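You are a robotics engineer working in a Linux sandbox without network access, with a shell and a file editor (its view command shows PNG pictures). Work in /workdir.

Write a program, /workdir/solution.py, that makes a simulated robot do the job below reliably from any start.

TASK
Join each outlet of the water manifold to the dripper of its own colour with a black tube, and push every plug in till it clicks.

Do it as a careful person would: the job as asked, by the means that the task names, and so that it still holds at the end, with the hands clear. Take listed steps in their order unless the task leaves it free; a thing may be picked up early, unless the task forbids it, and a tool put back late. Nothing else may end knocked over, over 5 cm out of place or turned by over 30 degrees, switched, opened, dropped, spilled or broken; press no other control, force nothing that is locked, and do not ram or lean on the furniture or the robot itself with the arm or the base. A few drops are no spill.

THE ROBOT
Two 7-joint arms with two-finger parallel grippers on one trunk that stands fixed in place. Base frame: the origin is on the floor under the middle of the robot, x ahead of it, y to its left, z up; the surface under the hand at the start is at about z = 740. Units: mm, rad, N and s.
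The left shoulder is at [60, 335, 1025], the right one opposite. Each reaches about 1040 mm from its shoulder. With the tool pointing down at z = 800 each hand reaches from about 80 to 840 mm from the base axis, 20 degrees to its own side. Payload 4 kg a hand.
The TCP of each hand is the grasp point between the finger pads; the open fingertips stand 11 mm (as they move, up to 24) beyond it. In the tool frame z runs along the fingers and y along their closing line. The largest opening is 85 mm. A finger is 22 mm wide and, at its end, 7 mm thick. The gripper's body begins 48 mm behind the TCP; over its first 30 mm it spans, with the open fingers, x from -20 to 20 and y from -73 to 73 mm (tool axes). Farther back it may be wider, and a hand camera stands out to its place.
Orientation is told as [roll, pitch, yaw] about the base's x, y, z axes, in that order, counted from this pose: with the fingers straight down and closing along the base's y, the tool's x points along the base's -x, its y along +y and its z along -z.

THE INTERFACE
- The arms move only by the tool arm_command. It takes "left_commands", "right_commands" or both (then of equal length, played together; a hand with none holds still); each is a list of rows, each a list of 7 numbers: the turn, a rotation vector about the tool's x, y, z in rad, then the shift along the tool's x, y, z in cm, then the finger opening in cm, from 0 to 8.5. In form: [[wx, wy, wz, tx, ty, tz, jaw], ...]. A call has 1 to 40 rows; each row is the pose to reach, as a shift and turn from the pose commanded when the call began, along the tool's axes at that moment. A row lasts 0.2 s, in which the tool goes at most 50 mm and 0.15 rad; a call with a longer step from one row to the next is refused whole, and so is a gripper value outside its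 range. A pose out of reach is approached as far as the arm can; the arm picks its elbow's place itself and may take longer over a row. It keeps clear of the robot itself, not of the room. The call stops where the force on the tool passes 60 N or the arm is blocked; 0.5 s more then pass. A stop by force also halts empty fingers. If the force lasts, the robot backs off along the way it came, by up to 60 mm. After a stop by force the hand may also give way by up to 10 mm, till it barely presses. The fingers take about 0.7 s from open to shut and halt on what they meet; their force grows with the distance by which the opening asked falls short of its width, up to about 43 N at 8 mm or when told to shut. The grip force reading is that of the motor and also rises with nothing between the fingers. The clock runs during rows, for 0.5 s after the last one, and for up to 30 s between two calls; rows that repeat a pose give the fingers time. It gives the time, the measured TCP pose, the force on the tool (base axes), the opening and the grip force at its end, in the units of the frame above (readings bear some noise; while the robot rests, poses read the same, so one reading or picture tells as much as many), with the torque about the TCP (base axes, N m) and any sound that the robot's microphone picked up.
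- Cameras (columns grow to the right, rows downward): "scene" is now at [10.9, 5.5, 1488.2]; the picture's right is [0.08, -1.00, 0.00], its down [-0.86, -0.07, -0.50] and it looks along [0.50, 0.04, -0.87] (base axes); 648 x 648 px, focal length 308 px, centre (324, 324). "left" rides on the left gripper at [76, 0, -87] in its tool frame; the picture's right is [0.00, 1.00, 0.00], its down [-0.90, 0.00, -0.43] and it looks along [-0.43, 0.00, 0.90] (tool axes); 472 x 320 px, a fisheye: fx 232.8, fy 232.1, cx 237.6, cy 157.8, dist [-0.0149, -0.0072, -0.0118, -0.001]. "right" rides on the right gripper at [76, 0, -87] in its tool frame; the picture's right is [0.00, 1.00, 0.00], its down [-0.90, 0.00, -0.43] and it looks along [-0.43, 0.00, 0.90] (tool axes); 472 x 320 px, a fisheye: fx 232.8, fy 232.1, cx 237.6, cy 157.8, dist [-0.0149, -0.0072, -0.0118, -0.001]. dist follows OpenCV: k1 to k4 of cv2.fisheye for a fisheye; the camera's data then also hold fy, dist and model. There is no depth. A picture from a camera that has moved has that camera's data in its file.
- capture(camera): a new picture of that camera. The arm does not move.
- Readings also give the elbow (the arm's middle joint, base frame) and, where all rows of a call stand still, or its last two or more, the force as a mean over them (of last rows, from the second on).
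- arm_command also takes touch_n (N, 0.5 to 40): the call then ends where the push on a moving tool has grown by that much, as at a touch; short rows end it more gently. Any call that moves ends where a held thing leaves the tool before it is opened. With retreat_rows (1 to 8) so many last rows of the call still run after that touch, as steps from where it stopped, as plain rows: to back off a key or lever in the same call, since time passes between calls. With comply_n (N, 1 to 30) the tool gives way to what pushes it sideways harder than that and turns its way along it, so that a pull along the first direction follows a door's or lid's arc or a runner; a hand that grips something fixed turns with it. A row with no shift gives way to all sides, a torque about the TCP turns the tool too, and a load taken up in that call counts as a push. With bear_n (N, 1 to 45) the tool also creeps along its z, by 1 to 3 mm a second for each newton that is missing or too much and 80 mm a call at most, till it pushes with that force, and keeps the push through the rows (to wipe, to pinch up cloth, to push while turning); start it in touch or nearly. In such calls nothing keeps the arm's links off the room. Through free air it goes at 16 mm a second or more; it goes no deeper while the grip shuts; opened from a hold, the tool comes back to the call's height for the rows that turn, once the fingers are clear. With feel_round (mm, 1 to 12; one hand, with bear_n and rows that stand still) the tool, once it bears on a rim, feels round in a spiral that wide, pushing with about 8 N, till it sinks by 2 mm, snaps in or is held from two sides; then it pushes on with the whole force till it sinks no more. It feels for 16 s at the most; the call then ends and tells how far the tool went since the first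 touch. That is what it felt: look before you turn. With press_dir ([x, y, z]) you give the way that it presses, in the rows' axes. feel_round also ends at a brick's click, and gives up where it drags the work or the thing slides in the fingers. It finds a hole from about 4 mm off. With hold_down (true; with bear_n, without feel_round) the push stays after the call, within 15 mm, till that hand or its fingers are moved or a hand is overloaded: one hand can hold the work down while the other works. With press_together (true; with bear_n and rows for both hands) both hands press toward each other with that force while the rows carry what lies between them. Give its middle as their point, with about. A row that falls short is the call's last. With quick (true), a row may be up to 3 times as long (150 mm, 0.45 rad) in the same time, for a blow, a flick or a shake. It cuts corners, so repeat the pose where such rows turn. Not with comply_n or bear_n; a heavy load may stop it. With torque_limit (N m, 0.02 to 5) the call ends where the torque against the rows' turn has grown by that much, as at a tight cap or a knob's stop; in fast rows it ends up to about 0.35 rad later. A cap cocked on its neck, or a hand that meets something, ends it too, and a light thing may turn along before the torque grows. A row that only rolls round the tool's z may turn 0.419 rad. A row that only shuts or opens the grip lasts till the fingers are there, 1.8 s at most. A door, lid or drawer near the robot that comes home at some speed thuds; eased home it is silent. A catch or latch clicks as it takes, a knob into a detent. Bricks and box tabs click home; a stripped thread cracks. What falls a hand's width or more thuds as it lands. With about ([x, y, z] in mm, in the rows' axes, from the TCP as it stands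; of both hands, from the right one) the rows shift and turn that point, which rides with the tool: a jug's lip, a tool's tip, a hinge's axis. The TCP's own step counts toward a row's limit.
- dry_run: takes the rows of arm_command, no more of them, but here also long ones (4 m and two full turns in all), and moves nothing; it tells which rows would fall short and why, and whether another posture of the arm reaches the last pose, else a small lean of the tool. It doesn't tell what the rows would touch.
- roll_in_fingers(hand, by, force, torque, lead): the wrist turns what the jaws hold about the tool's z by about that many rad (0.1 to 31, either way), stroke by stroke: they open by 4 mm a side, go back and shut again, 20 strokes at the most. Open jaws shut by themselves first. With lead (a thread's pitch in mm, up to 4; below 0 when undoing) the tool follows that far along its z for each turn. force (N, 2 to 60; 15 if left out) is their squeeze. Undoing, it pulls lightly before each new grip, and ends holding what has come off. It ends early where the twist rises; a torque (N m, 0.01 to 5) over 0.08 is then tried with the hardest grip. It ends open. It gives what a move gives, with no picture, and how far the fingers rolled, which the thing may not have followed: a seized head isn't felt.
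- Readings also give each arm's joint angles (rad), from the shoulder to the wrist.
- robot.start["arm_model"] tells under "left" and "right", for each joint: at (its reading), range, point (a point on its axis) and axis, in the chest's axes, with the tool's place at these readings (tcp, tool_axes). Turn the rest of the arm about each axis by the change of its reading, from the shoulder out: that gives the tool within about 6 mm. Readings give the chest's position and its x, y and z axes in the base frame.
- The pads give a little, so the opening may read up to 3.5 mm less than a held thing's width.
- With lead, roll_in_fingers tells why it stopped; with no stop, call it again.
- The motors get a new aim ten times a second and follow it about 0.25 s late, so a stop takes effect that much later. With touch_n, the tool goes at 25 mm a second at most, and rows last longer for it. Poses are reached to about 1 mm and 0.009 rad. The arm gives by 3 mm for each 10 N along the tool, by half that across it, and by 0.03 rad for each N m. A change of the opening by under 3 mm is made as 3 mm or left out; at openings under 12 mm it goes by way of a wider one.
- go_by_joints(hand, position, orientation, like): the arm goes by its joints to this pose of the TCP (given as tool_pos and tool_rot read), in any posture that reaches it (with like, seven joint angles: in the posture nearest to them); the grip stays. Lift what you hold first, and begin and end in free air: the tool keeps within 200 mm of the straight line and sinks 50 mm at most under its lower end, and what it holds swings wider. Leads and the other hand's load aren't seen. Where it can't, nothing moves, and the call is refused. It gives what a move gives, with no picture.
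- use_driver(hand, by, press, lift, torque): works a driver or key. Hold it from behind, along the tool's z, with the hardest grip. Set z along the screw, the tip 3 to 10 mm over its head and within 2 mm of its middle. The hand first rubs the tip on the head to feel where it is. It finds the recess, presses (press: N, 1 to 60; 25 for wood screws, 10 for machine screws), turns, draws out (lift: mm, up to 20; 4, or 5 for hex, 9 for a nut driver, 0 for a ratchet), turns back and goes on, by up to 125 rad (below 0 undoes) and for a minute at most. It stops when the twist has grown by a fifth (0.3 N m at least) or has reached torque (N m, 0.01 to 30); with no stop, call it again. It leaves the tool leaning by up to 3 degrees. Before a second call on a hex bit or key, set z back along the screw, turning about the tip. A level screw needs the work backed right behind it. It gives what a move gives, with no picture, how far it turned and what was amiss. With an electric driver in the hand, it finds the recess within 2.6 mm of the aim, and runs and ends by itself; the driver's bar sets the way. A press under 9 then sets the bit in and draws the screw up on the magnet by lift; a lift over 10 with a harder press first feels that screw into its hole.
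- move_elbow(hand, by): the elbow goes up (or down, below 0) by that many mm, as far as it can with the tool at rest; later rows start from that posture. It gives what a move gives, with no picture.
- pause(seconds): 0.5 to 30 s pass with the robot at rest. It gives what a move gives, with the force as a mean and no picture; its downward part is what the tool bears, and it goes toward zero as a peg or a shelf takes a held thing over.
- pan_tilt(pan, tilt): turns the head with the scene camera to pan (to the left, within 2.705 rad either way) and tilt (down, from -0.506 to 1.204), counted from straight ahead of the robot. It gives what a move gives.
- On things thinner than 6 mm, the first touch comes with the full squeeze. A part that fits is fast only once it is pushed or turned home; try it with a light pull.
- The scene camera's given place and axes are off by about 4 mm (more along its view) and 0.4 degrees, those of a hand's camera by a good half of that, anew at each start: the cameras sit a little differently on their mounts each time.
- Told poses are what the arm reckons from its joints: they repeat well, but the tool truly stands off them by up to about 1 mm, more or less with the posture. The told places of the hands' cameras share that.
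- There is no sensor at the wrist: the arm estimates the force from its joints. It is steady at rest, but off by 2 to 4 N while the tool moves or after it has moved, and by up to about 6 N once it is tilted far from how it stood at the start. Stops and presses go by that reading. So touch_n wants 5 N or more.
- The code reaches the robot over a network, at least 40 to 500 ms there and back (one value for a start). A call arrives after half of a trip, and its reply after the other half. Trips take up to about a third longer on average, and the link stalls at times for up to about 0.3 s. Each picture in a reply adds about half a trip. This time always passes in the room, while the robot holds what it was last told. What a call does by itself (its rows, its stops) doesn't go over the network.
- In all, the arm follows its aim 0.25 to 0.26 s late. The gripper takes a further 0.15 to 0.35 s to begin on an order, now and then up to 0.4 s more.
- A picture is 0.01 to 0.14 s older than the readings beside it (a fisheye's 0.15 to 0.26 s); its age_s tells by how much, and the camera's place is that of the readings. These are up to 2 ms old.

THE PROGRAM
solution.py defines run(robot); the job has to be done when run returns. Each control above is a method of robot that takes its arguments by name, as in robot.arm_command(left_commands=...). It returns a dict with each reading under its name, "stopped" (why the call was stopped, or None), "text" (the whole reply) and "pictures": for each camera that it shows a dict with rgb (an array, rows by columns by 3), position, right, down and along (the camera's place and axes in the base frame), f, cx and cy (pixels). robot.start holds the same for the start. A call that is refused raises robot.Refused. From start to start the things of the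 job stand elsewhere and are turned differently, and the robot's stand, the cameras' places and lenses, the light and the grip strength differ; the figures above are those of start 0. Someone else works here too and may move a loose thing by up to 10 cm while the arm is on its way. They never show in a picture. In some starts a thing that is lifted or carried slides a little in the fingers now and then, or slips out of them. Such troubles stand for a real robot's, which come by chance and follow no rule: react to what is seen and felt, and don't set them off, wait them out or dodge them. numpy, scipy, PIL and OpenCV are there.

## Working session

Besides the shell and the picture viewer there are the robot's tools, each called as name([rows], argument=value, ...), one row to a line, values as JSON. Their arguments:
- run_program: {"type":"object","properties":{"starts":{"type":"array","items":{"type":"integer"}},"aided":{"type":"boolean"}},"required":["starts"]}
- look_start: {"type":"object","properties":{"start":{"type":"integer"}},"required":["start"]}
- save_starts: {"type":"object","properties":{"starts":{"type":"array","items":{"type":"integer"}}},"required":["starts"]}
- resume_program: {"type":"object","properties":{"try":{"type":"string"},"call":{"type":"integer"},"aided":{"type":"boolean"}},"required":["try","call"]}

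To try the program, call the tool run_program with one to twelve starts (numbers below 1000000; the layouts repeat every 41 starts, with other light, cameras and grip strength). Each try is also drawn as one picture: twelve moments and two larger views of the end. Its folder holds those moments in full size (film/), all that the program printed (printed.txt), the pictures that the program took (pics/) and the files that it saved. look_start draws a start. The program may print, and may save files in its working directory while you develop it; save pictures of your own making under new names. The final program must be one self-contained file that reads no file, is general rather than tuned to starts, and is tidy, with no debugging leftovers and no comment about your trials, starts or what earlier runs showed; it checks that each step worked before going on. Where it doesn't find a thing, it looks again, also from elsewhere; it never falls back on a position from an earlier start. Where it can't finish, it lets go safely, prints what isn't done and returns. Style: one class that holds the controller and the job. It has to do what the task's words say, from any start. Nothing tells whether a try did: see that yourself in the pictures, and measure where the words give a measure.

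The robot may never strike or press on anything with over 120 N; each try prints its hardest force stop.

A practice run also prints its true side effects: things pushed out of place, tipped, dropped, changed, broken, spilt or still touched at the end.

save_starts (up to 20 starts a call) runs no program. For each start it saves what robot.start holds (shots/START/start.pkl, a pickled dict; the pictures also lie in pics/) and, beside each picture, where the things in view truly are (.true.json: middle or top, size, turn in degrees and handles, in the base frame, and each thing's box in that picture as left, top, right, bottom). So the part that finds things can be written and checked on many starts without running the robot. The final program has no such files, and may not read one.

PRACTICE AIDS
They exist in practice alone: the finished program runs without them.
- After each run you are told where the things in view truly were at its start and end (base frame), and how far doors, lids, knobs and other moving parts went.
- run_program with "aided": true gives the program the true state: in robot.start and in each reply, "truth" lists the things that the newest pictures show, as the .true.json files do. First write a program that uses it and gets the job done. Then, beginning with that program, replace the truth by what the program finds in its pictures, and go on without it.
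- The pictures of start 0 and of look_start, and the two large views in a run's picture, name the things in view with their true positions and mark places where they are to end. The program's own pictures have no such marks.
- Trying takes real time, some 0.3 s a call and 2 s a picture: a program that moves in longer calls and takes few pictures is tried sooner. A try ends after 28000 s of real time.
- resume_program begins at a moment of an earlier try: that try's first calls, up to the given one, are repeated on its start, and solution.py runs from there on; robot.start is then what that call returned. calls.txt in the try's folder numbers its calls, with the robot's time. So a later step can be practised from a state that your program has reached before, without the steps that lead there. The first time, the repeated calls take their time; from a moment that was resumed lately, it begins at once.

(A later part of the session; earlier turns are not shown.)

```bash
cd /workdir && cat core.py
```

```text
import itertools

import cv2
import numpy as np
from scipy.optimize import least_squares, linear_sum_assignment
from scipy.spatial.transform import Rotation

SIDE = {"left": 1, "right": -1}
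TABLE = 740.0
DOWN = np.diag([-1.0, 1.0, -1.0])
COLUMNS = 6
SPACING = 76.0
SETBACK = (0.0, 70.0)
HEIGHT = (34.0, 104.0)
PLUG_Z = TABLE + 7.0
PLUG_PARTS = ((-45.0, -20.5, 2.3, 2.3), (-20.5, -12.5, 3.2, 4.5), (-12.5, 9.5, 7.6, 7.6), (9.5, 20.5, 2.7, 2.7))


def frame(pose):
    return Rotation.from_euler("ZXY", [pose[5], pose[3], pose[4]]).as_matrix() @ DOWN


def heading(yaw):
    return np.array([np.cos(yaw), np.sin(yaw), 0.0])


def wrap(angle):
    return (angle + np.pi) % (2 * np.pi) - np.pi


def remount(picture, error):
    axes = np.array([picture["right"], picture["down"], picture["along"]])
    return dict(picture, eye=picture["position"] + error[:3] @ axes,
                axes=Rotation.from_rotvec(error[3:]).as_matrix() @ axes)


def project(view, points):
    q = (np.asarray(points, float) - view["eye"]) @ view["axes"].T
    if "dist" in view:
        radius = np.hypot(q[..., 0], q[..., 1]) + 1e-9
        angle = np.minimum(np.arctan2(radius, q[..., 2]), 1.4)
        scale = angle * np.polyval([*view["dist"][::-1], 1.0], angle ** 2) / radius
    else:
        scale = 1 / np.maximum(q[..., 2], 1.0)
    return q[..., :2] * scale[..., None] * [view["f"], view.get("fy", view["f"])] + [view["cx"], view["cy"]]


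def grid(origin, first, second, along_first, along_second):
    return (np.asarray(origin, float) + along_first[:, None, None] * np.asarray(first, float)
            + along_second[None, :, None] * np.asarray(second, float))


def sample(view, image, points, outside=0):
    pixels = project(view, points).astype(np.float32)
    return cv2.remap(image, pixels[..., 0], pixels[..., 1], cv2.INTER_LINEAR, borderValue=outside)


def lattice(place):
    """Hole centres [row, column] of the fixture at (x, y, yaw); row 0 are the outlets, column 0 is leftmost."""
    across = ((COLUMNS - 1) / 2 - np.arange(COLUMNS))[:, None] * SPACING * heading(place[2] + np.pi / 2)
    return np.array([[place[0], place[1], TABLE + up] + back * heading(place[2]) + across
                     for back, up in zip(SETBACK, HEIGHT)])


def coloured_spots(rgb):
    """Pixels of the small patches whose colour stands out most from their surroundings."""
    chroma = cv2.cvtColor(rgb.astype(np.float32) / 255, cv2.COLOR_RGB2Lab)[..., 1:].copy()
    contrast = np.linalg.norm(cv2.GaussianBlur(chroma, (0, 0), 2) - cv2.GaussianBlur(chroma, (0, 0), 5), axis=2)
    rows, columns = np.nonzero((contrast == cv2.dilate(contrast, np.ones((11, 11)))) & (contrast > 8))
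    best = np.argsort(-contrast[rows, columns])[:30]
    return np.c_[columns[best], rows[best]].astype(float)


def rough_place(view):
    spots = coloured_spots(view["rgb"])
    if len(spots) < 7:
        return None
    rays = np.c_[(spots - [view["cx"], view["cy"]]) / view["f"], np.ones(len(spots))] @ view["axes"]
    level = view["eye"] + rays * ((TABLE + HEIGHT[0] - view["eye"][2]) / rays[:, 2:])

    def misses(place):
        cubes = lattice(place).reshape(-1, 3) + 10 * heading(place[2]) + [0, 0, 4]
        offsets = project(view, cubes)[:, None] - spots
        nearest = np.linalg.norm(offsets, axis=2).argmin(1)
        return offsets[np.arange(len(cubes)), nearest]

    def misfit(place):
        return np.minimum(np.linalg.norm(misses(place), axis=1), 4).sum()

    guesses = []
    for (i, a), (j, b) in itertools.permutations(enumerate(level), 2):
        steps = round(np.linalg.norm(a - b) / SPACING)
        yaw = wrap(np.arctan2(a[1] - b[1], a[0] - b[0]) - np.pi / 2)
        if 2 <= steps < COLUMNS and abs(np.linalg.norm(a - b) - steps * SPACING) < 10 and abs(yaw) < 0.8:
            for column in range(COLUMNS - steps):
                middle = a - ((COLUMNS - 1) / 2 - column) * SPACING * heading(yaw + np.pi / 2) - 8 * heading(yaw)
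                guesses.append([middle[0], middle[1], yaw])
    if not guesses:
        return None
    place = least_squares(lambda p: misses(p).ravel(), min(guesses, key=misfit), loss="cauchy",
                          x_scale=[1, 1, 0.01]).x
    return place if (np.linalg.norm(misses(place), axis=1) < 3).sum() >= 8 else None


def face_patch(view, hole, yaw, half):
    """The picture laid on the socket's face, at 0.5 mm a pixel, and the points it was taken at."""
    steps = np.arange(-half, half + 0.25, 0.5)
    points = grid(hole, [0, 0, 1], heading(yaw + np.pi / 2), steps, steps)
    return sample(view, view["rgb"].astype(np.float32), points), points


def hole_response(view, hole, yaw, reach):
    """How much each spot within reach of the expected one looks like a dark hole in a plain face."""
    patch, points = face_patch(view, hole, yaw, reach + 8)
    light = patch.max(2)
    v, u = np.mgrid[-16:17, -16:17].reshape(2, -1) / 2
    radius = np.hypot(u, v)
    inside = radius <= 8
    shading = np.linalg.qr(np.c_[inside, u * inside, v * inside])[0]
    shape = np.clip(radius - 3, 0, 1.5) * inside
    shape -= shading @ (shading.T @ shape)

    def correlate(image, kernel):
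        return cv2.filter2D(image.astype(float), -1, kernel.reshape(33, 33))[16:-16, 16:-16]

    spread = correlate(light ** 2, inside * 1.0) - sum(correlate(light, base) ** 2 for base in shading.T)
    score = correlate(light, shape / np.linalg.norm(shape)) / np.sqrt(np.maximum(spread, 0) + 9 * inside.sum())
    return score, points[16:-16, 16:-16]


def faces_camera(view, hole, yaw):
    sight = view["eye"] - hole
    u, v = project(view, hole)
    return 30 < u < 442 and 15 < v < 300 and -sight @ heading(yaw) > 0.4 * np.linalg.norm(sight)


def find_holes(view, place, reach):
    """Pixels of the open holes, by (row, column); all are sought together first, then each by itself."""
    holes = lattice(place)
    maps = {key: hole_response(view, holes[key], place[2], reach) for key in np.ndindex(holes.shape[:2])
            if faces_camera(view, holes[key], place[2])}
    found = {}
    for key, (score, points) in maps.items():
        together = sum(cv2.dilate(np.maximum(other, 0) ** 3, np.ones((5, 5)))
                       for (row, _), (other, _) in maps.items() if row == key[0])
        shift = points[np.unravel_index(together.argmax(), score.shape)]
        score = np.where(np.linalg.norm(points - shift, axis=2) < 4, score, 0)
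        if score.max() > 0.7:
            weight = np.maximum(score - 0.85 * score.max(), 0)
            found[key] = project(view, np.tensordot(weight, points) / weight.sum())
    return found


def calibrate(pictures, place):
    """Fits the fixture's place and the hand cameras' mounting errors to the holes in (hand, picture) pairs."""
    prior = np.tile([2.0, 2.0, 3.0, 0.005, 0.005, 0.005], 2)

    def mounts(x):
        return dict(zip(SIDE, x[3:].reshape(2, 6)))

    def residuals(x):
        holes, out = lattice(x), [x[3:] / prior]
        for (hand, picture), found in zip(pictures, sightings):
            view = remount(picture, mounts(x)[hand])
            out += [(project(view, holes[key]) - pixel) / 0.5 for key, pixel in found.items()]
        return np.concatenate(out)

    def sight(x, reach):
        return [find_holes(remount(picture, mounts(x)[hand]), x, reach) for hand, picture in pictures]

    guesses = [np.r_[place + [ahead, 0, 0], np.zeros(12)] for ahead in (0, -12, 12, -24, 24, -36, 36)]
    x = max(guesses, key=lambda guess: sum(map(len, sight(guess, 16))))
    for reach in (16, 4):
        sightings = sight(x, reach)
        x = least_squares(residuals, x, loss="cauchy", f_scale=2.0, x_scale=np.r_[1, 1, 0.005, prior]).x
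    good = np.linalg.norm(residuals(x)[12:].reshape(-1, 2), axis=1) < 3
    return x[:3], mounts(x), sightings, good


def match_colours(views, sightings, place):
    """For each outlet's column, the column of the dripper whose face has the same colour."""
    holes = lattice(place)
    tints = np.zeros(holes.shape)
    for key in np.ndindex(holes.shape[:2]):
        faces = []
        for view in [view for view, found in zip(views, sightings) if key in found] or views:
            patch, points = face_patch(view, holes[key], place[2], 8)
            colour = np.median(patch[np.linalg.norm(points - holes[key], axis=2) > 5.5], axis=0) + 1
            faces.append(colour / np.linalg.norm(colour))
        tints[key] = np.median(faces, axis=0)
    return linear_sum_assignment(np.linalg.norm(tints[0][:, None] - tints[1], axis=2) ** 2)[1]


def table_edge(view, place):
    """The x at which the table ends in front of the manifold, or at which the view of it ends."""
    xs, ys = np.arange(place[0] - 150, place[0] - 450, -2.0), view["eye"][1] + np.arange(-200, 201.0, 4)
    points = grid([0, 0, TABLE], [1, 0, 0], [0, 1, 0], xs, ys)
    colour = np.log(sample(view, view["rgb"].astype(np.float32), points) + 5)
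    step = np.median(np.linalg.norm(colour[3:] - colour[:-3], axis=2), axis=1)
    beyond = (step > max(0.1, 3 * np.median(step))) | (project(view, points[3:, len(ys) // 2])[:, 1] < 2)
    return xs[2 + np.argmax(beyond)] if beyond.any() else xs[-1]


def shade_map(view, xs, ys):
    """Top view at the height of a lying plug: brightness as a share of the bare table's, and where it is seen."""
    points = grid([0, 0, PLUG_Z], [1, 0, 0], [0, 1, 0], xs, ys)
    light = sample(view, view["rgb"].astype(np.float32).mean(2), points)
    u, v = np.moveaxis(project(view, points), 2, 0)
    size = int(34 / (xs[1] - xs[0])) | 1
    smooth = cv2.GaussianBlur(light, (0, 0), 2 / (xs[1] - xs[0]))
    bare = cv2.GaussianBlur(cv2.morphologyEx(smooth, cv2.MORPH_CLOSE, np.ones((size, size), np.uint8)), (0, 0), size / 8)
    return light / (bare + 1), (np.hypot(u - 236, v - 160) < 225) & (v > 1) & (v < 200)


def plug_cover(place, shape):
    """Share of each cell of a picture that a plug covers; place takes its (along, across, up) to (column, row)."""
    canvas = np.zeros((4 * shape[0], 4 * shape[1]), np.uint8)
    angle = np.linspace(0, 2 * np.pi, 24, endpoint=False)
    ring = np.c_[0 * angle, np.cos(angle), np.sin(angle)]
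    for start, end, start_radius, end_radius in PLUG_PARTS:
        pixels = place(np.r_[ring * start_radius + [start, 0, 0], ring * end_radius + [end, 0, 0]])
        cv2.fillConvexPoly(canvas, cv2.convexHull(np.round((4 * pixels + 1.5) * 16).astype(np.int32)), 255, shift=4)
    return cv2.resize(canvas.astype(np.float32) / 255, shape[::-1], interpolation=cv2.INTER_AREA)


def plug_outline(along, across, slant=(0.0, 0.0)):
    """The top view of a lying plug, seen along a line that leans by slant from the vertical."""
    flatten = np.array([[0, 1], [1, 0], slant[::-1]])
    return plug_cover(lambda rims: (rims @ flatten - [across[0], along[0]]) / (along[1] - along[0]), (len(along), len(across)))


def refine(misfit, guess, scale, **options):
    """Least squares, with differences wide enough to reach across pixels."""
    steps = least_squares(lambda s: misfit(guess + (s - 10) * scale), np.full(len(guess), 10.0), diff_step=0.04, **options).x
    return guess + (steps - 10) * scale


def darkness(shade, onset=0.92):
    return np.clip((onset - shade) / 0.3, 0, 1)


def plug_candidates(dark, cell):
    """(row, column, yaw) of the cells of a top view that look most like a plug's middle."""
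    steps = np.arange(-round(28 / cell), round(28 / cell) + 1) * cell
    outline = plug_outline(steps, steps)
    near = cv2.dilate(outline, np.ones((int(9 / cell) | 1,) * 2, np.uint8)) * (steps[:, None] > -24)
    scores = []
    yaws = np.radians(np.arange(0, 360, 10))
    for yaw in yaws:
        turn = cv2.getRotationMatrix2D((len(steps) // 2,) * 2, np.degrees(yaw), 1)
        shape, weight = (cv2.warpAffine(image.astype(np.float32), turn, outline.shape) for image in (outline, near))
        weight /= weight.sum()
        shape -= (shape * weight).sum()
        shape /= np.sqrt((shape ** 2 * weight).sum())
        spread = cv2.filter2D(dark ** 2, -1, weight) - cv2.filter2D(dark, -1, weight) ** 2
        scores.append(cv2.filter2D(dark, -1, shape * weight) / np.sqrt(np.maximum(spread, 0) + 0.01))
    best = np.max(scores, axis=0)
    peaks = (best == cv2.dilate(best, np.ones((int(14 / cell) | 1,) * 2, np.uint8))) & (best > 0.5)
    return [(row, column, yaws[np.argmax([score[row, column] for score in scores])])
            for row, column in zip(*np.nonzero(peaks))]


def plug_patch(shade, xs, ys, pose, along, across):
    points = grid([pose[0], pose[1], 0], heading(pose[2]), heading(pose[2] + np.pi / 2), along, across)
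    cells = ((points[..., :2] - [xs[0], ys[0]]) / (xs[1] - xs[0])).astype(np.float32)
    return cv2.remap(shade, cells[..., 1], cells[..., 0], cv2.INTER_LINEAR, borderMode=cv2.BORDER_REPLICATE)


def fit_plug(view, shade, xs, ys, guess):
    """Refines a plug's (x, y, yaw of its tip) by its outline, and rates it.

    match: how well the outline fits; paler: how much lighter it is than its tube; crowd: mm^2 of tube at its flanks.
    """
    along, across = np.arange(-25, 27.0), np.arange(-25, 26.0)
    sight = np.array([guess[0], guess[1], PLUG_Z]) - view["eye"]
    slant = [sight @ heading(guess[2] + turn) / -sight[2] for turn in (0, np.pi / 2)]
    outline = cv2.GaussianBlur(plug_outline(along, across, slant), (0, 0), 0.7)
    weight = cv2.dilate(outline, np.ones((7, 7), np.uint8))

    def misfit(pose):
        return (weight * (darkness(plug_patch(shade, xs, ys, pose, along, across)) - outline)).ravel()

    pose = refine(misfit, guess, [1, 1, 0.06], loss="soft_l1", f_scale=0.3, max_nfev=20)
    patch = plug_patch(shade, xs, ys, pose, along, across)
    body = patch[np.ix_(np.abs(along + 1.5) < 8, np.abs(across) < 5)]
    tube = plug_patch(shade, xs, ys, pose, np.arange(-32, -23.0), np.arange(-4, 5.0)).min(1)
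    flanks = (np.abs(along[:, None] + 5) < 15) & (np.abs(across) < 24) & (cv2.dilate(outline, np.ones((5, 5))) < 0.1)
    return {"pose": pose, "match": 1 - (misfit(pose) ** 2).sum() / (outline ** 2).sum(),
            "paler": np.percentile(body, 25) - np.median(tube), "crowd": float((patch[flanks] < 0.5).sum())}


def apart(first, second):
    return np.hypot(first[0] - second[0], first[1] - second[1])


def distinct(plugs):
    kept = []
    for plug in sorted(plugs, key=lambda plug: -plug["match"]):
        if all(apart(plug["pose"], other["pose"]) > 14 for other in kept):
            kept.append(plug)
    return kept


def find_plugs(view, low, high, cell):
    """Plugs that lie on the table between the corners low and high."""
    xs, ys = (np.arange(a - 40, b + 40, cell) for a, b in zip(low, high))
    shade, seen = shade_map(view, xs, ys)
    plugs = []
    for row, column, yaw in plug_candidates(darkness(shade), cell):
        if seen[row, column] and low[0] < xs[row] < high[0] and low[1] < ys[column] < high[1]:
            guesses = ([xs[row], ys[column], yaw], [xs[row] - 3 * np.cos(yaw), ys[column] - 3 * np.sin(yaw), yaw + np.pi])
            plug = max((fit_plug(view, shade, xs, ys, np.array(guess)) for guess in guesses), key=lambda fit: fit["match"])
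            if plug["match"] > 0.86 or (plug["match"] > 0.7 and plug["paler"] > 0.15):
                plugs.append(plug)
    return distinct(plugs)


def plug_axes(rise):
    """A held plug's along, across and up in the tool's frame, where its tip rises by that angle."""
    return np.array([[-np.cos(rise), 0, -np.sin(rise)], [0, 1, 0], [np.sin(rise), 0, -np.cos(rise)]])


def held_plug(view, middle):
    """How a plug sits in the fingers: its middle, the angle by which its tip rises, and the misfit of that.

    The view is given in the tool's frame and has the bare table behind the plug; middle is where that was last known.
    """
    corner = np.round(project(view, middle)).astype(int) - [8, 38]
    light = view["rgb"][corner[1]:corner[1] + 76, corner[0]:corner[0] + 17].mean(2)
    bare = np.interp(np.arange(76), [15, 56], [np.percentile(light[:15], 90), np.percentile(light[56:], 90)])
    dark = darkness(light / (bare[:, None] + 1), 0.85)

    def misfit(x):
        centre = middle + [x[0], x[1], 0]
        cover = plug_cover(lambda rims: project(view, rims @ plug_axes(x[2]) + centre) - corner, dark.shape)
        return (dark - cv2.GaussianBlur(cover, (0, 0), 0.7)).ravel()

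    guesses = np.array(list(itertools.product(range(-10, 8), [0], np.arange(-0.7, 0.75, 0.1))))
    x = refine(misfit, min(guesses, key=lambda guess: (misfit(guess) ** 2).sum()), [1, 1, 0.1])
    return middle + [x[0], 0, 0], x[2], (misfit(x) ** 2).sum()


def find_strands(view, low, high):
    """(x, y, yaw) of the places between the corners where a tube lies with room for a finger on either side."""
    xs, ys = (np.arange(a, b, 1.25) for a, b in zip(low, high))
    shade, seen = shade_map(view, xs, ys)
    dark = ((shade < 0.65) | ~seen).astype(np.float32)
    steps = np.arange(-24, 25) * 1.25
    strands = []
    for yaw in np.radians(np.arange(0, 180, 12)):
        along, across = (np.abs(steps[:, None] * np.cos(turn) + steps * np.sin(turn)) for turn in (yaw, yaw + np.pi / 2))
        line, flanks = (cv2.filter2D(dark, -1, mask / mask.sum(), borderType=cv2.BORDER_REPLICATE)
                        for mask in ((along < 14) & (across < 1.3), (along < 14) & (np.abs(across - 14) < 8)))
        strands += [np.array([xs[row], ys[column], yaw]) for row, column in zip(*np.nonzero((line > 0.9) & (flanks < 0.01)))]
    return strands


def room_map(view, xs, ys):
    """For each cell of the table, the distance to the nearest thing or unseen spot."""
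    shade, seen = shade_map(view, xs, ys)
    clear = (cv2.GaussianBlur(shade, (0, 0), 0.7) > 0.7) & seen
    return cv2.distanceTransform(clear.astype(np.uint8), cv2.DIST_L2, 5) * (xs[1] - xs[0])
```

```bash
cd /workdir && sed -n 1,430p job.py
```

```text
OTHER = {"left": "right", "right": "left"}
CLEAR_Z = 920.0
HANG_Z = 1140.0
GAP = 30.0
SEATED = 11.0
CALIBRATION_VIEWS = ((140, 150, 960, 0, 0, 0), (30, 115, 885, 0, -0.2, 0), (70, 170, 900, -0.35, 0, 1.2))
SURVEY_VIEWS = ((140, 150, 960), (140, 380, 960), (60, 130, 930), (190, 130, 900))
SPAN = 305.0
PATIENCE = 6000.0
FEET = 152.0
UNHOOKING = ((160, 200), (70, 240), (70, 400))
COMBING = ((35, 25), (150, 420))
LAYING_PATH = ((0.15, 260), (0.45, 170), (0.75, 80), (0.9, 40), (1.0, 25))
POSTURE = [-0.45, 0.33, -0.8, 1.75, 0.25, 1.3, 1.95]
GRASPED = np.array([-5.0, 0.0, 18.7])
GAUGING = ((0.35, np.pi / 2, 20), (0.35, 2.0, 22), (0.1, 2.0, 35), (0.5, 1.3, np.inf))
SLANTS = (0, -0.12, 0.12, -0.24, 0.24)
GIVE = np.array([0.15, 0.25])


def shoulder(hand):
    return np.array([60.0, 335 * SIDE[hand], 1025])


def wrist(pose):
    return pose[:3] - 310 * frame(pose)[:, 2]


def reaches(hand, pose):
    return 258 < np.linalg.norm(wrist(pose) - shoulder(hand)) < 715


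def unit(vector):
    return vector / np.linalg.norm(vector)


def wrist_load(pose, elbow, way):
    """The share of a push's moment that falls on the more loaded of the wrist's joints."""
    tool, forearm = frame(pose)[:, 2], unit(wrist(pose) - elbow)
    return np.abs([forearm, unit(np.cross(forearm, tool))] @ np.cross(tool, way)).max()


def at_height(pose, z):
    return np.array([*pose[:2], z, *pose[3:]], float)


def shifted(pose, by):
    return pose + np.r_[by, 0, 0, 0]


def leaning_back(hand, pose):
    """The pose in which a hand that has laid a tube makes room over it for the other hand."""
    return pose + [0, 20 * SIDE[hand], -20, 0, 0.8, 0]


class Job:
    def __init__(self, robot):
        self.robot = robot
        self.state = robot.start
        self.sounds = []
        self.aim = {hand: np.zeros(6) for hand in SIDE}
        self.jaw = {hand: 85.0 for hand in SIDE}
        self.lean = {hand: 0.0 for hand in SIDE}
        self.middle = {hand: GRASPED for hand in SIDE}
        self.place = self.ahead = self.holes = self.mounts = self.edge = self.pair = None
        self.pairs = []
        self.seated = set()
        self.unclicked = set()
        self.bad_hold = set()
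        self.failures = []
        self.lying = []
        self.curl = 0.0
        self.layings = 0

    def log(self, *a):  #D
        print(f"{self.state['time']:6.1f}", *[np.round(x, 2).tolist() if isinstance(x, (np.ndarray, float, np.floating)) else x for x in a], file=open("log.txt", "a"))  #D

    def truth(self, what, hand):  #D
        if "truth" not in self.robot.start: return  #D
        T = [t for t in self.robot.capture(camera=hand)["truth"] if t["name"] == "tube plug"]  #D
        p = self.pose(hand)  #D
        t = min(T, key=lambda t: np.linalg.norm(np.array(t["centre"]) - p[:3]))  #D
        self.log("  TRUTH", what, hand, frame(p).T @ (np.array(t["centre"]) - p[:3]), t["centre"][2], "tilt", t["tilt"], p[3:5])  #D

    # Controller

    def note(self, reply):
        self.state = reply
        if reply.get("heard"): self.log("heard", reply["heard"])  #D
        if reply["time"] > self.robot.start["time"] + 2400: raise SystemExit("time cap")  #D
        self.sounds.append(str(reply.get("heard") or ""))

    def heard(self, sound, since):
        return any(sound in sounds for sounds in self.sounds[since:])

    def capture(self, camera):
        reply = self.robot.capture(camera=camera)
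        self.sounds.append(str(reply.get("heard") or ""))
        return reply["pictures"][camera]

    def view(self, hand):
        return remount(self.capture(hand), self.mounts[hand])

    def pose(self, hand):
        """The measured [x, y, z, roll, pitch, yaw] of a hand, its yaw counted on through whole turns."""
        yaw, roll, pitch = Rotation.from_euler("xyz", self.state[hand + "_tool_rot"]).as_euler("ZXY")
        last = self.aim[hand][5]
        return np.array([*self.state[hand + "_tool_pos"], roll, pitch, last + wrap(yaw - last)])

    def row(self, hand, pose):
        back = frame(self.aim[hand]).T
        turn = Rotation.from_matrix(back @ frame(pose)).as_rotvec()
        return [*map(float, turn), *map(float, back @ (pose - self.aim[hand])[:3] / 10), self.jaw[hand] / 10]

    def move(self, paths, step=40.0, loaded=False, **guard):
        """Takes the hands through their poses together; tells whether they went all the way.

        A loaded hand is sprung back from its aim, so it goes on from that aim and isn't expected to arrive.
        """
        if not loaded:
            self.aim.update({hand: self.pose(hand) for hand in paths})
        tracks = {hand: [self.aim[hand]] for hand in paths}
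        for leg in range(max(map(len, paths.values()))):
            ways = {hand: np.array(path[min(leg, len(path) - 1)], float) - tracks[hand][-1] for hand, path in paths.items()}
            rows = int(max(max(np.linalg.norm(way[:3]) / step, np.abs(way[3:]).sum() / 0.14) for way in ways.values())) + 1
            for hand, track in tracks.items():
                track += list(track[-1] + np.outer(np.arange(1, rows + 1) / rows, ways[hand]))
        tracks = {hand: track[1:] + track[-1:] for hand, track in tracks.items()}
        for first in range(0, len(tracks[next(iter(paths))]), 22):
            parts = {hand: track[first:first + 22] for hand, track in tracks.items()}
            commands = {hand + "_commands": [self.row(hand, pose) for pose in part] for hand, part in parts.items()}
            self.note(self.robot.arm_command(**commands, **guard))
            self.aim.update({hand: part[-1] for hand, part in parts.items()})
            errors = np.abs([self.pose(hand) - self.aim[hand] for hand in paths])
            if self.state["stopped"] or (not loaded and (errors[:, :3].max() > 12 or errors[:, 3:].max() > 0.1)):
                for h in paths: self.log("  short", h, self.aim[h], self.pose(h) - self.aim[h], str(self.state["stopped"])[:75], self.state[h + "_wrist_force"], self.state[h + "_joint angles"])  #D
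                self.aim.update({hand: self.pose(hand) for hand in paths})
                return False
        return True

    def grip(self, hand, opening):
        self.jaw[hand] = opening
        self.bad_hold.discard(hand)
        self.note(self.robot.arm_command(**{hand + "_commands": [self.row(hand, self.aim[hand])]}))

    def holds(self, hand):
        return self.jaw[hand] == 0 and 12 < self.state[hand + "_opening"] < 18

    def over(self, hand, goal):
        """The way to a goal that passes above the tubes and the manifold."""
        here = self.pose(hand)
        return [at_height(here, max(here[2], CLEAR_Z)), at_height(goal, max(goal[2], CLEAR_Z)), goal]

    def aside(self, hand, y):
        """The way that takes an empty hand clear of the other one, which is to work at y."""
        side = SIDE[hand]
        return self.over(hand, np.array([420, side * max(300, side * y + 300), 980, 0, 0, side * np.pi / 2]))

    def reposture(self, hand, goal):
        """Raises a hand and takes it to a goal, with the arm in the posture that leaves the wrist room to turn."""
        self.move({hand: [at_height(self.pose(hand), max(self.pose(hand)[2], 1000))]})
        try:
            self.note(self.robot.go_by_joints(hand=hand, position=goal[:3].tolist(), orientation=goal[3:].tolist(), like=POSTURE))
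            self.aim[hand] = goal
        except self.robot.Refused:
            self.log("refused home", hand)  #D
            self.move({hand: [goal]})
        self.log("home", hand, self.pose(hand), self.state[hand + "_joint angles"])  #D

    def home(self, hands, x=420.0, y=300.0):
        for hand in hands:
            self.reposture(hand, np.array([x, y * SIDE[hand], 1020, 0, 0, 0.8 * SIDE[hand]]))

    def twisted(self, hand):
        return np.abs(np.subtract(self.state[hand + "_joint angles"], POSTURE)[:3]).max() > 1.5

    def at(self, back, left, z):
        return np.array([*self.place[:2], z]) - back * heading(self.place[2]) + left * heading(self.place[2] + np.pi / 2)

    # Looking

    def locate(self):
        """Finds the sockets, the table's edge and the pairs of equal colour."""
        for x, y, tilt in ((420, 300, 0.95), (380, 420, 0.85), (350, 450, 1.1)):
            self.home(SIDE, x, y)
            self.note(self.robot.pan_tilt(pan=0, tilt=tilt))
            self.place = rough_place(remount(self.capture("scene"), np.zeros(6)))
            if self.place is None:
                continue
            pictures = self.socket_pictures()
            self.place, self.mounts, sightings, good = calibrate(pictures, self.place)
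            self.log("place", self.place, good.sum(), [len(s) for s in sightings])  #D
            if good.sum() >= 20:
                views = [remount(picture, self.mounts[hand]) for hand, picture in pictures]
                self.holes, self.ahead = lattice(self.place), heading(self.place[2])
                self.edge = np.mean([table_edge(view, self.place) for view in views[:2]])
                self.plan(list(match_colours(views, sightings, self.place)))
                return True
        return False

    def socket_pictures(self):
        pictures = []
        for back, out, z, roll, pitch, yaw in CALIBRATION_VIEWS:
            self.move({hand: [[*self.at(back, out * side, z), roll * side, pitch, self.place[2] + yaw * side]]
                       for hand, side in SIDE.items()})
            pictures += [(hand, self.capture(hand)) for hand in SIDE]
        return pictures

    def plan(self, drippers):
        """Orders the pairs so that an outlet is plugged before a tube hangs over it from the dripper above."""
        columns = list(range(COLUMNS))[::1 if self.place[1] < 0 else -1]
        column = columns[0]
        while columns:
            column = column if column in columns else columns[0]
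            columns.remove(column)
            outlet = drippers.index(column)
            self.pairs.append(dict(zip(SIDE, sorted([(0, outlet), (1, column)], key=lambda socket: socket[1]))))
            column = outlet
        self.log("edge", self.edge, "pairs", [list(p.values()) for p in self.pairs])  #D

    def survey(self, back, out, z):
        goals = {hand: self.at(back, out * side, z) for hand, side in SIDE.items()}
        self.move({hand: self.over(hand, np.r_[goal, 0, 0, SIDE[hand] * np.clip((abs(goal[1]) - 250) / 250, 0, 0.8)])
                   for hand, goal in goals.items()})
        return [self.view(hand) for hand in SIDE]

    def table_in(self, view):
        return (self.edge, view["eye"][1] - 270), (self.place[0] - 22, view["eye"][1] + 270)

    def plugs_in(self, view):
        return find_plugs(view, *self.table_in(view), 1.25)

    # Getting a tube into both hands

    def setbacks(self, spot):
        return sum(apart(spot, other) < 25 for other in self.failures)

    def under(self, pair, spot, margin):
        """Tells whether the tube of a pair hangs over a spot once it is fitted."""
        low, high = sorted(self.holes[socket][1] for socket in pair.values())
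        return low - margin < spot[1] < high + margin and spot[0] > self.place[0] - 170

    def covered(self, spot):
        return any(self.under(pair, spot, 60) for pair in self.pairs if pair not in self.open_pairs())

    def priority(self, plug):
        """Lower is better: a plug that lies free, but where a fitted tube will soon cover it."""
        spot = plug["pose"]
        turns_left = next((turn for turn, pair in enumerate(self.open_pairs()) if self.under(pair, spot, 45)), 3)
        return (min(turns_left, 3) + min(plug["crowd"], 150) / 25 + 8 * (1 - plug["match"]) + abs(spot[1]) / 1000
                + 4 * self.setbacks(spot))

    def slants(self, hand):
        """The pitches at which to take a plug; first come those with which the hand gets it to its socket."""
        return sorted(SLANTS, key=lambda pitch: sum(self.roll_for(hand, pitch + spare) is None for spare in (0, 0.1)))

    def grasp_pose(self, hand, plug):
        """Fingertips just above the table and just behind the plug's middle; the camera is on the tube's side."""
        yaw = SIDE[hand] * ((SIDE[hand] * plug[2] + 0.2) % (2 * np.pi) - 0.2)
        for pitch in self.slants(hand):
            pose = np.array([plug[0], plug[1], PLUG_Z, 0, pitch, yaw])
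            pose = shifted(pose, GRASPED[0] * heading(yaw) - (GRASPED[2] + 11 * abs(pitch)) * frame(pose)[:, 2])
            if reaches(hand, pose):
                return pose
        return None

    def look_closely(self, hand, plug):
        """The pose of a lying plug as the hand sees it from just above, once it lies still; None if it isn't there."""
        self.jaw[hand] = GAP
        for _ in range(4):
            grasp = self.grasp_pose(hand, plug)
            if grasp is None or not self.move({hand: self.over(hand, shifted(grasp, [0, 0, 60] + 20 * heading(plug[2])))}):
                return None
            again = [seen["pose"] for seen in find_plugs(self.view(hand), plug[:2] - 30, plug[:2] + 30, 1.0)
                     if abs(wrap(seen["pose"][2] - plug[2])) < 0.5]
            self.log("pick", hand, plug, [np.round(a - plug, 2).tolist() for a in again])  #D
            if not again:
                return None
            before, plug = plug, min(again, key=lambda pose: apart(pose, plug))
            if apart(before, plug) < 4:
                break
        return plug

    def pick(self, hand, plug):
        grasp = None if plug is None else self.grasp_pose(hand, plug)
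        if grasp is None:
            return False
        self.close_on(hand, grasp, 3)
        if not self.holds(hand):
            self.grip(hand, GAP)
            self.move({hand: [at_height(grasp, CLEAR_Z)]})
            return False
        self.lean[hand] = grasp[4]
        self.middle[hand] = frame(grasp).T @ (np.r_[plug[:2], PLUG_Z] - self.pose(hand)[:3]) * [1, 0, 1]
        return True

    def close_on(self, hand, grasp, leeway):
        """Lowers the fingers to the table and shuts them, unless they land on something higher than leeway."""
        self.move({hand: [shifted(grasp, [0, 0, 25])]})
        self.move({hand: [grasp]}, step=5, touch_n=8)
        if self.pose(hand)[2] < grasp[2] + leeway:
            self.grip(hand, 0)
        self.log("  grasp", self.pose(hand) - grasp, self.state[hand + "_opening"], self.state[hand + "_wrist_force"])  #D

    def nearer_hand(self, spot):
        """The hand to work at a spot; the other one is taken out of its way."""
        hand = "left" if spot[1] > 0 else "right"
        self.move({OTHER[hand]: self.aside(OTHER[hand], spot[1])})
        return hand

    def take_tube(self):
        """Takes one plug of a loose tube, or parts the tubes where none can be taken; tells whether any was seen."""
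        views, self.lying = [], []
        self.free_hands()
        for place in SURVEY_VIEWS:
            views += self.survey(*place)
            self.lying = distinct(self.lying + [plug for view in views[-2:] for plug in self.plugs_in(view)])
            if any(not self.setbacks(plug["pose"]) for plug in self.lying):
                break
        self.log("survey", [(*np.round(p["pose"][:2]).astype(int).tolist(), round(float(self.priority(p)), 1)) for p in self.lying])  #D
        if not self.lying:
            strand = self.free_strand(views, self.at(150, 0, TABLE))
            if strand is not None:
                self.take_by_tube(strand, 24.0)
            return strand is not None
        plug = min(self.lying, key=self.priority)["pose"]
        self.failures.append(plug)
        strand = None if self.setbacks(plug) % 2 else self.free_strand(views, plug)
        if strand is None:
            self.take_by_plug(plug)
        else:
            self.take_by_tube(strand, 24.0)
        return True

    def take_by_plug(self, spot):
        """Takes a plug and draws its tube out; one that leaves the fingers no room is lifted by the tube behind it."""
        hand = self.nearer_hand(spot)
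        plug = self.look_closely(hand, spot)
        if plug is None:
            self.failures += [spot, spot]
        elif not self.pick(hand, plug):
            self.take_by_tube(plug - 28 * heading(plug[2]), 12.0)
        else:
            across = [(other["pose"] - plug)[:2] @ heading(plug[2] + np.pi / 2)[:2] for other in self.lying
                      if 25 < apart(other["pose"], plug) < 60]
            self.curl, self.layings = -SIDE[hand] * 30.0 * np.sign(sum(np.sign(across))), 0
            if self.draw_out(hand):
                self.failures.pop()
            elif self.holds(hand):
                self.bad_hold.add(hand)

    def free_strand(self, views, spot):
        """A stretch of a loose tube near a spot that has room for the fingers."""
        strands = [strand - [0, 0, np.pi * (strand[1] <= 0)] for view in views for strand in find_strands(view, *self.table_in(view))
                   if strand[0] > self.edge + 15 and not self.covered(strand)]
        strand = min(strands, key=lambda strand: abs(apart(strand, spot) - 70) + 100 * self.setbacks(strand), default=None)
        if strand is not None:
            self.failures.append(strand)
        return strand

    def take_by_tube(self, strand, opening):
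        """Lifts a tube by a stretch of it and lays it out, so that the other hand can take a plug of it."""
        self.log("spread", strand, opening)  #D
        hand = self.nearer_hand(strand)
        pinch = self.grasp_pose(hand, strand)
        self.jaw[hand], self.curl, self.layings = opening, 0.0, 2
        if pinch is not None and self.move({hand: self.over(hand, shifted(pinch, [0, 0, 25]))}):
            self.close_on(hand, shifted(pinch, [0, 0, -2.2]), 8)
        if self.jaw[hand] == 0 and self.state[hand + "_opening"] > 1 and self.draw_out(hand):
            self.hand_over(hand)
        self.capture("scene")  #D
        self.layings = 0
        self.put_down(hand)

    def hanging(self, hand, y):
        return np.array([self.edge + 110, y, HANG_Z, 0, 0, SIDE[hand] * np.pi / 2])

    def draw_out(self, hand):
        """Draws the held tube out from among the others till it hangs; one that is hooked goes round the manifold's foot."""
        side, start = SIDE[hand], self.pose(hand)
        foot = self.place[1] + np.copysign(FEET, start[1] - self.place[1])
        first = np.copysign(1, start[1] + (self.place[0] - start[0]) * np.tan(start[5]) - foot)
        for way in (0, first, -first):
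            if way:
                self.log("hooked", way)  #D
                self.capture("scene")  #D
                self.move({OTHER[hand]: self.aside(OTHER[hand], foot + way * 400)})
                self.move({hand: [[self.place[0] - back, foot + way * out, 790, 0, 0, side * np.pi - way * np.pi / 2]
                                  for back, out in UNHOOKING]}, touch_n=12)
                self.capture("scene")  #D
            here = self.pose(hand)
            front = np.array([min(here[0], max(self.edge + 40, 330)), here[1], max(here[2], 840), 0, 0, here[5]])
            if self.move({hand: [shifted(here, [0, 0, 35]), front, self.hanging(hand, here[1])]}, touch_n=10):
                return True
            if not self.state["stopped"] or self.state[hand + "_opening"] < 1:
                return self.pose(hand)[2] > CLEAR_Z and self.state[hand + "_opening"] > 1
        return False

    def laying_path(self, hand, spot):
        """The way of a hand that lowers a hanging tube and lays it along the table's edge, its far plug at spot."""
        side, x = SIDE[hand], np.clip(spot[0] - self.curl, self.edge + 45, self.place[0] - 80)
        path = [np.array([x, spot[1] + side * out * SPAN, 785 + up, 0, 0, side * np.pi / 2]) for out, up in LAYING_PATH]
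        return [at_height(path[0], HANG_Z), *path]

    def laying_spot(self, hand, view):
        side = SIDE[hand]
        xs, ys = np.arange(self.edge - 20, self.place[0] - 30, 2.0), np.arange(-400, 400, 2.0)
        room = np.minimum(room_map(view, xs, ys), xs[:, None] - self.edge)

        def merit(spot):
            track = room[np.searchsorted(xs, spot[0]), np.abs(ys - spot[1] + side * 15) < 50]
            path = self.laying_path(hand, spot)
            return (min(track.min(), 70) + track.mean() / 10 - abs(spot[1]) / 25 - 25 * self.setbacks(spot)
                    - 25 * self.covered(path[-1]) - 10 * (not reaches(hand, leaning_back(hand, path[-1])))
                    - 100 * sum(not reaches(hand, pose) for pose in path))

        spot = max((np.array([self.edge + inward, side * y]) for inward in range(55, 130, 10)
                    for y in range(-220, 160, 10)), key=merit)
        self.log("spot", spot, merit(spot), "curl", self.curl)  #D
        return spot

    def lay_out(self, hand):
        """Lays the hanging tube out on a free part of the table, and has the other hand look down at its far end."""
        side, other = SIDE[hand], OTHER[hand]
        self.jaw[other] = 85.0
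        if (not self.move({hand: [self.hanging(hand, side * y) for y in (max(side * self.pose(hand)[1], 0), 330)]}, step=30)
                or self.twisted(hand)):
            self.reposture(hand, self.hanging(hand, side * 330))
        self.home(filter(self.twisted, [other]))
        if not self.move({other: self.over(other, np.array([self.place[0] - 140, -side * 70, 960, 0, 0, 0]))}):
```

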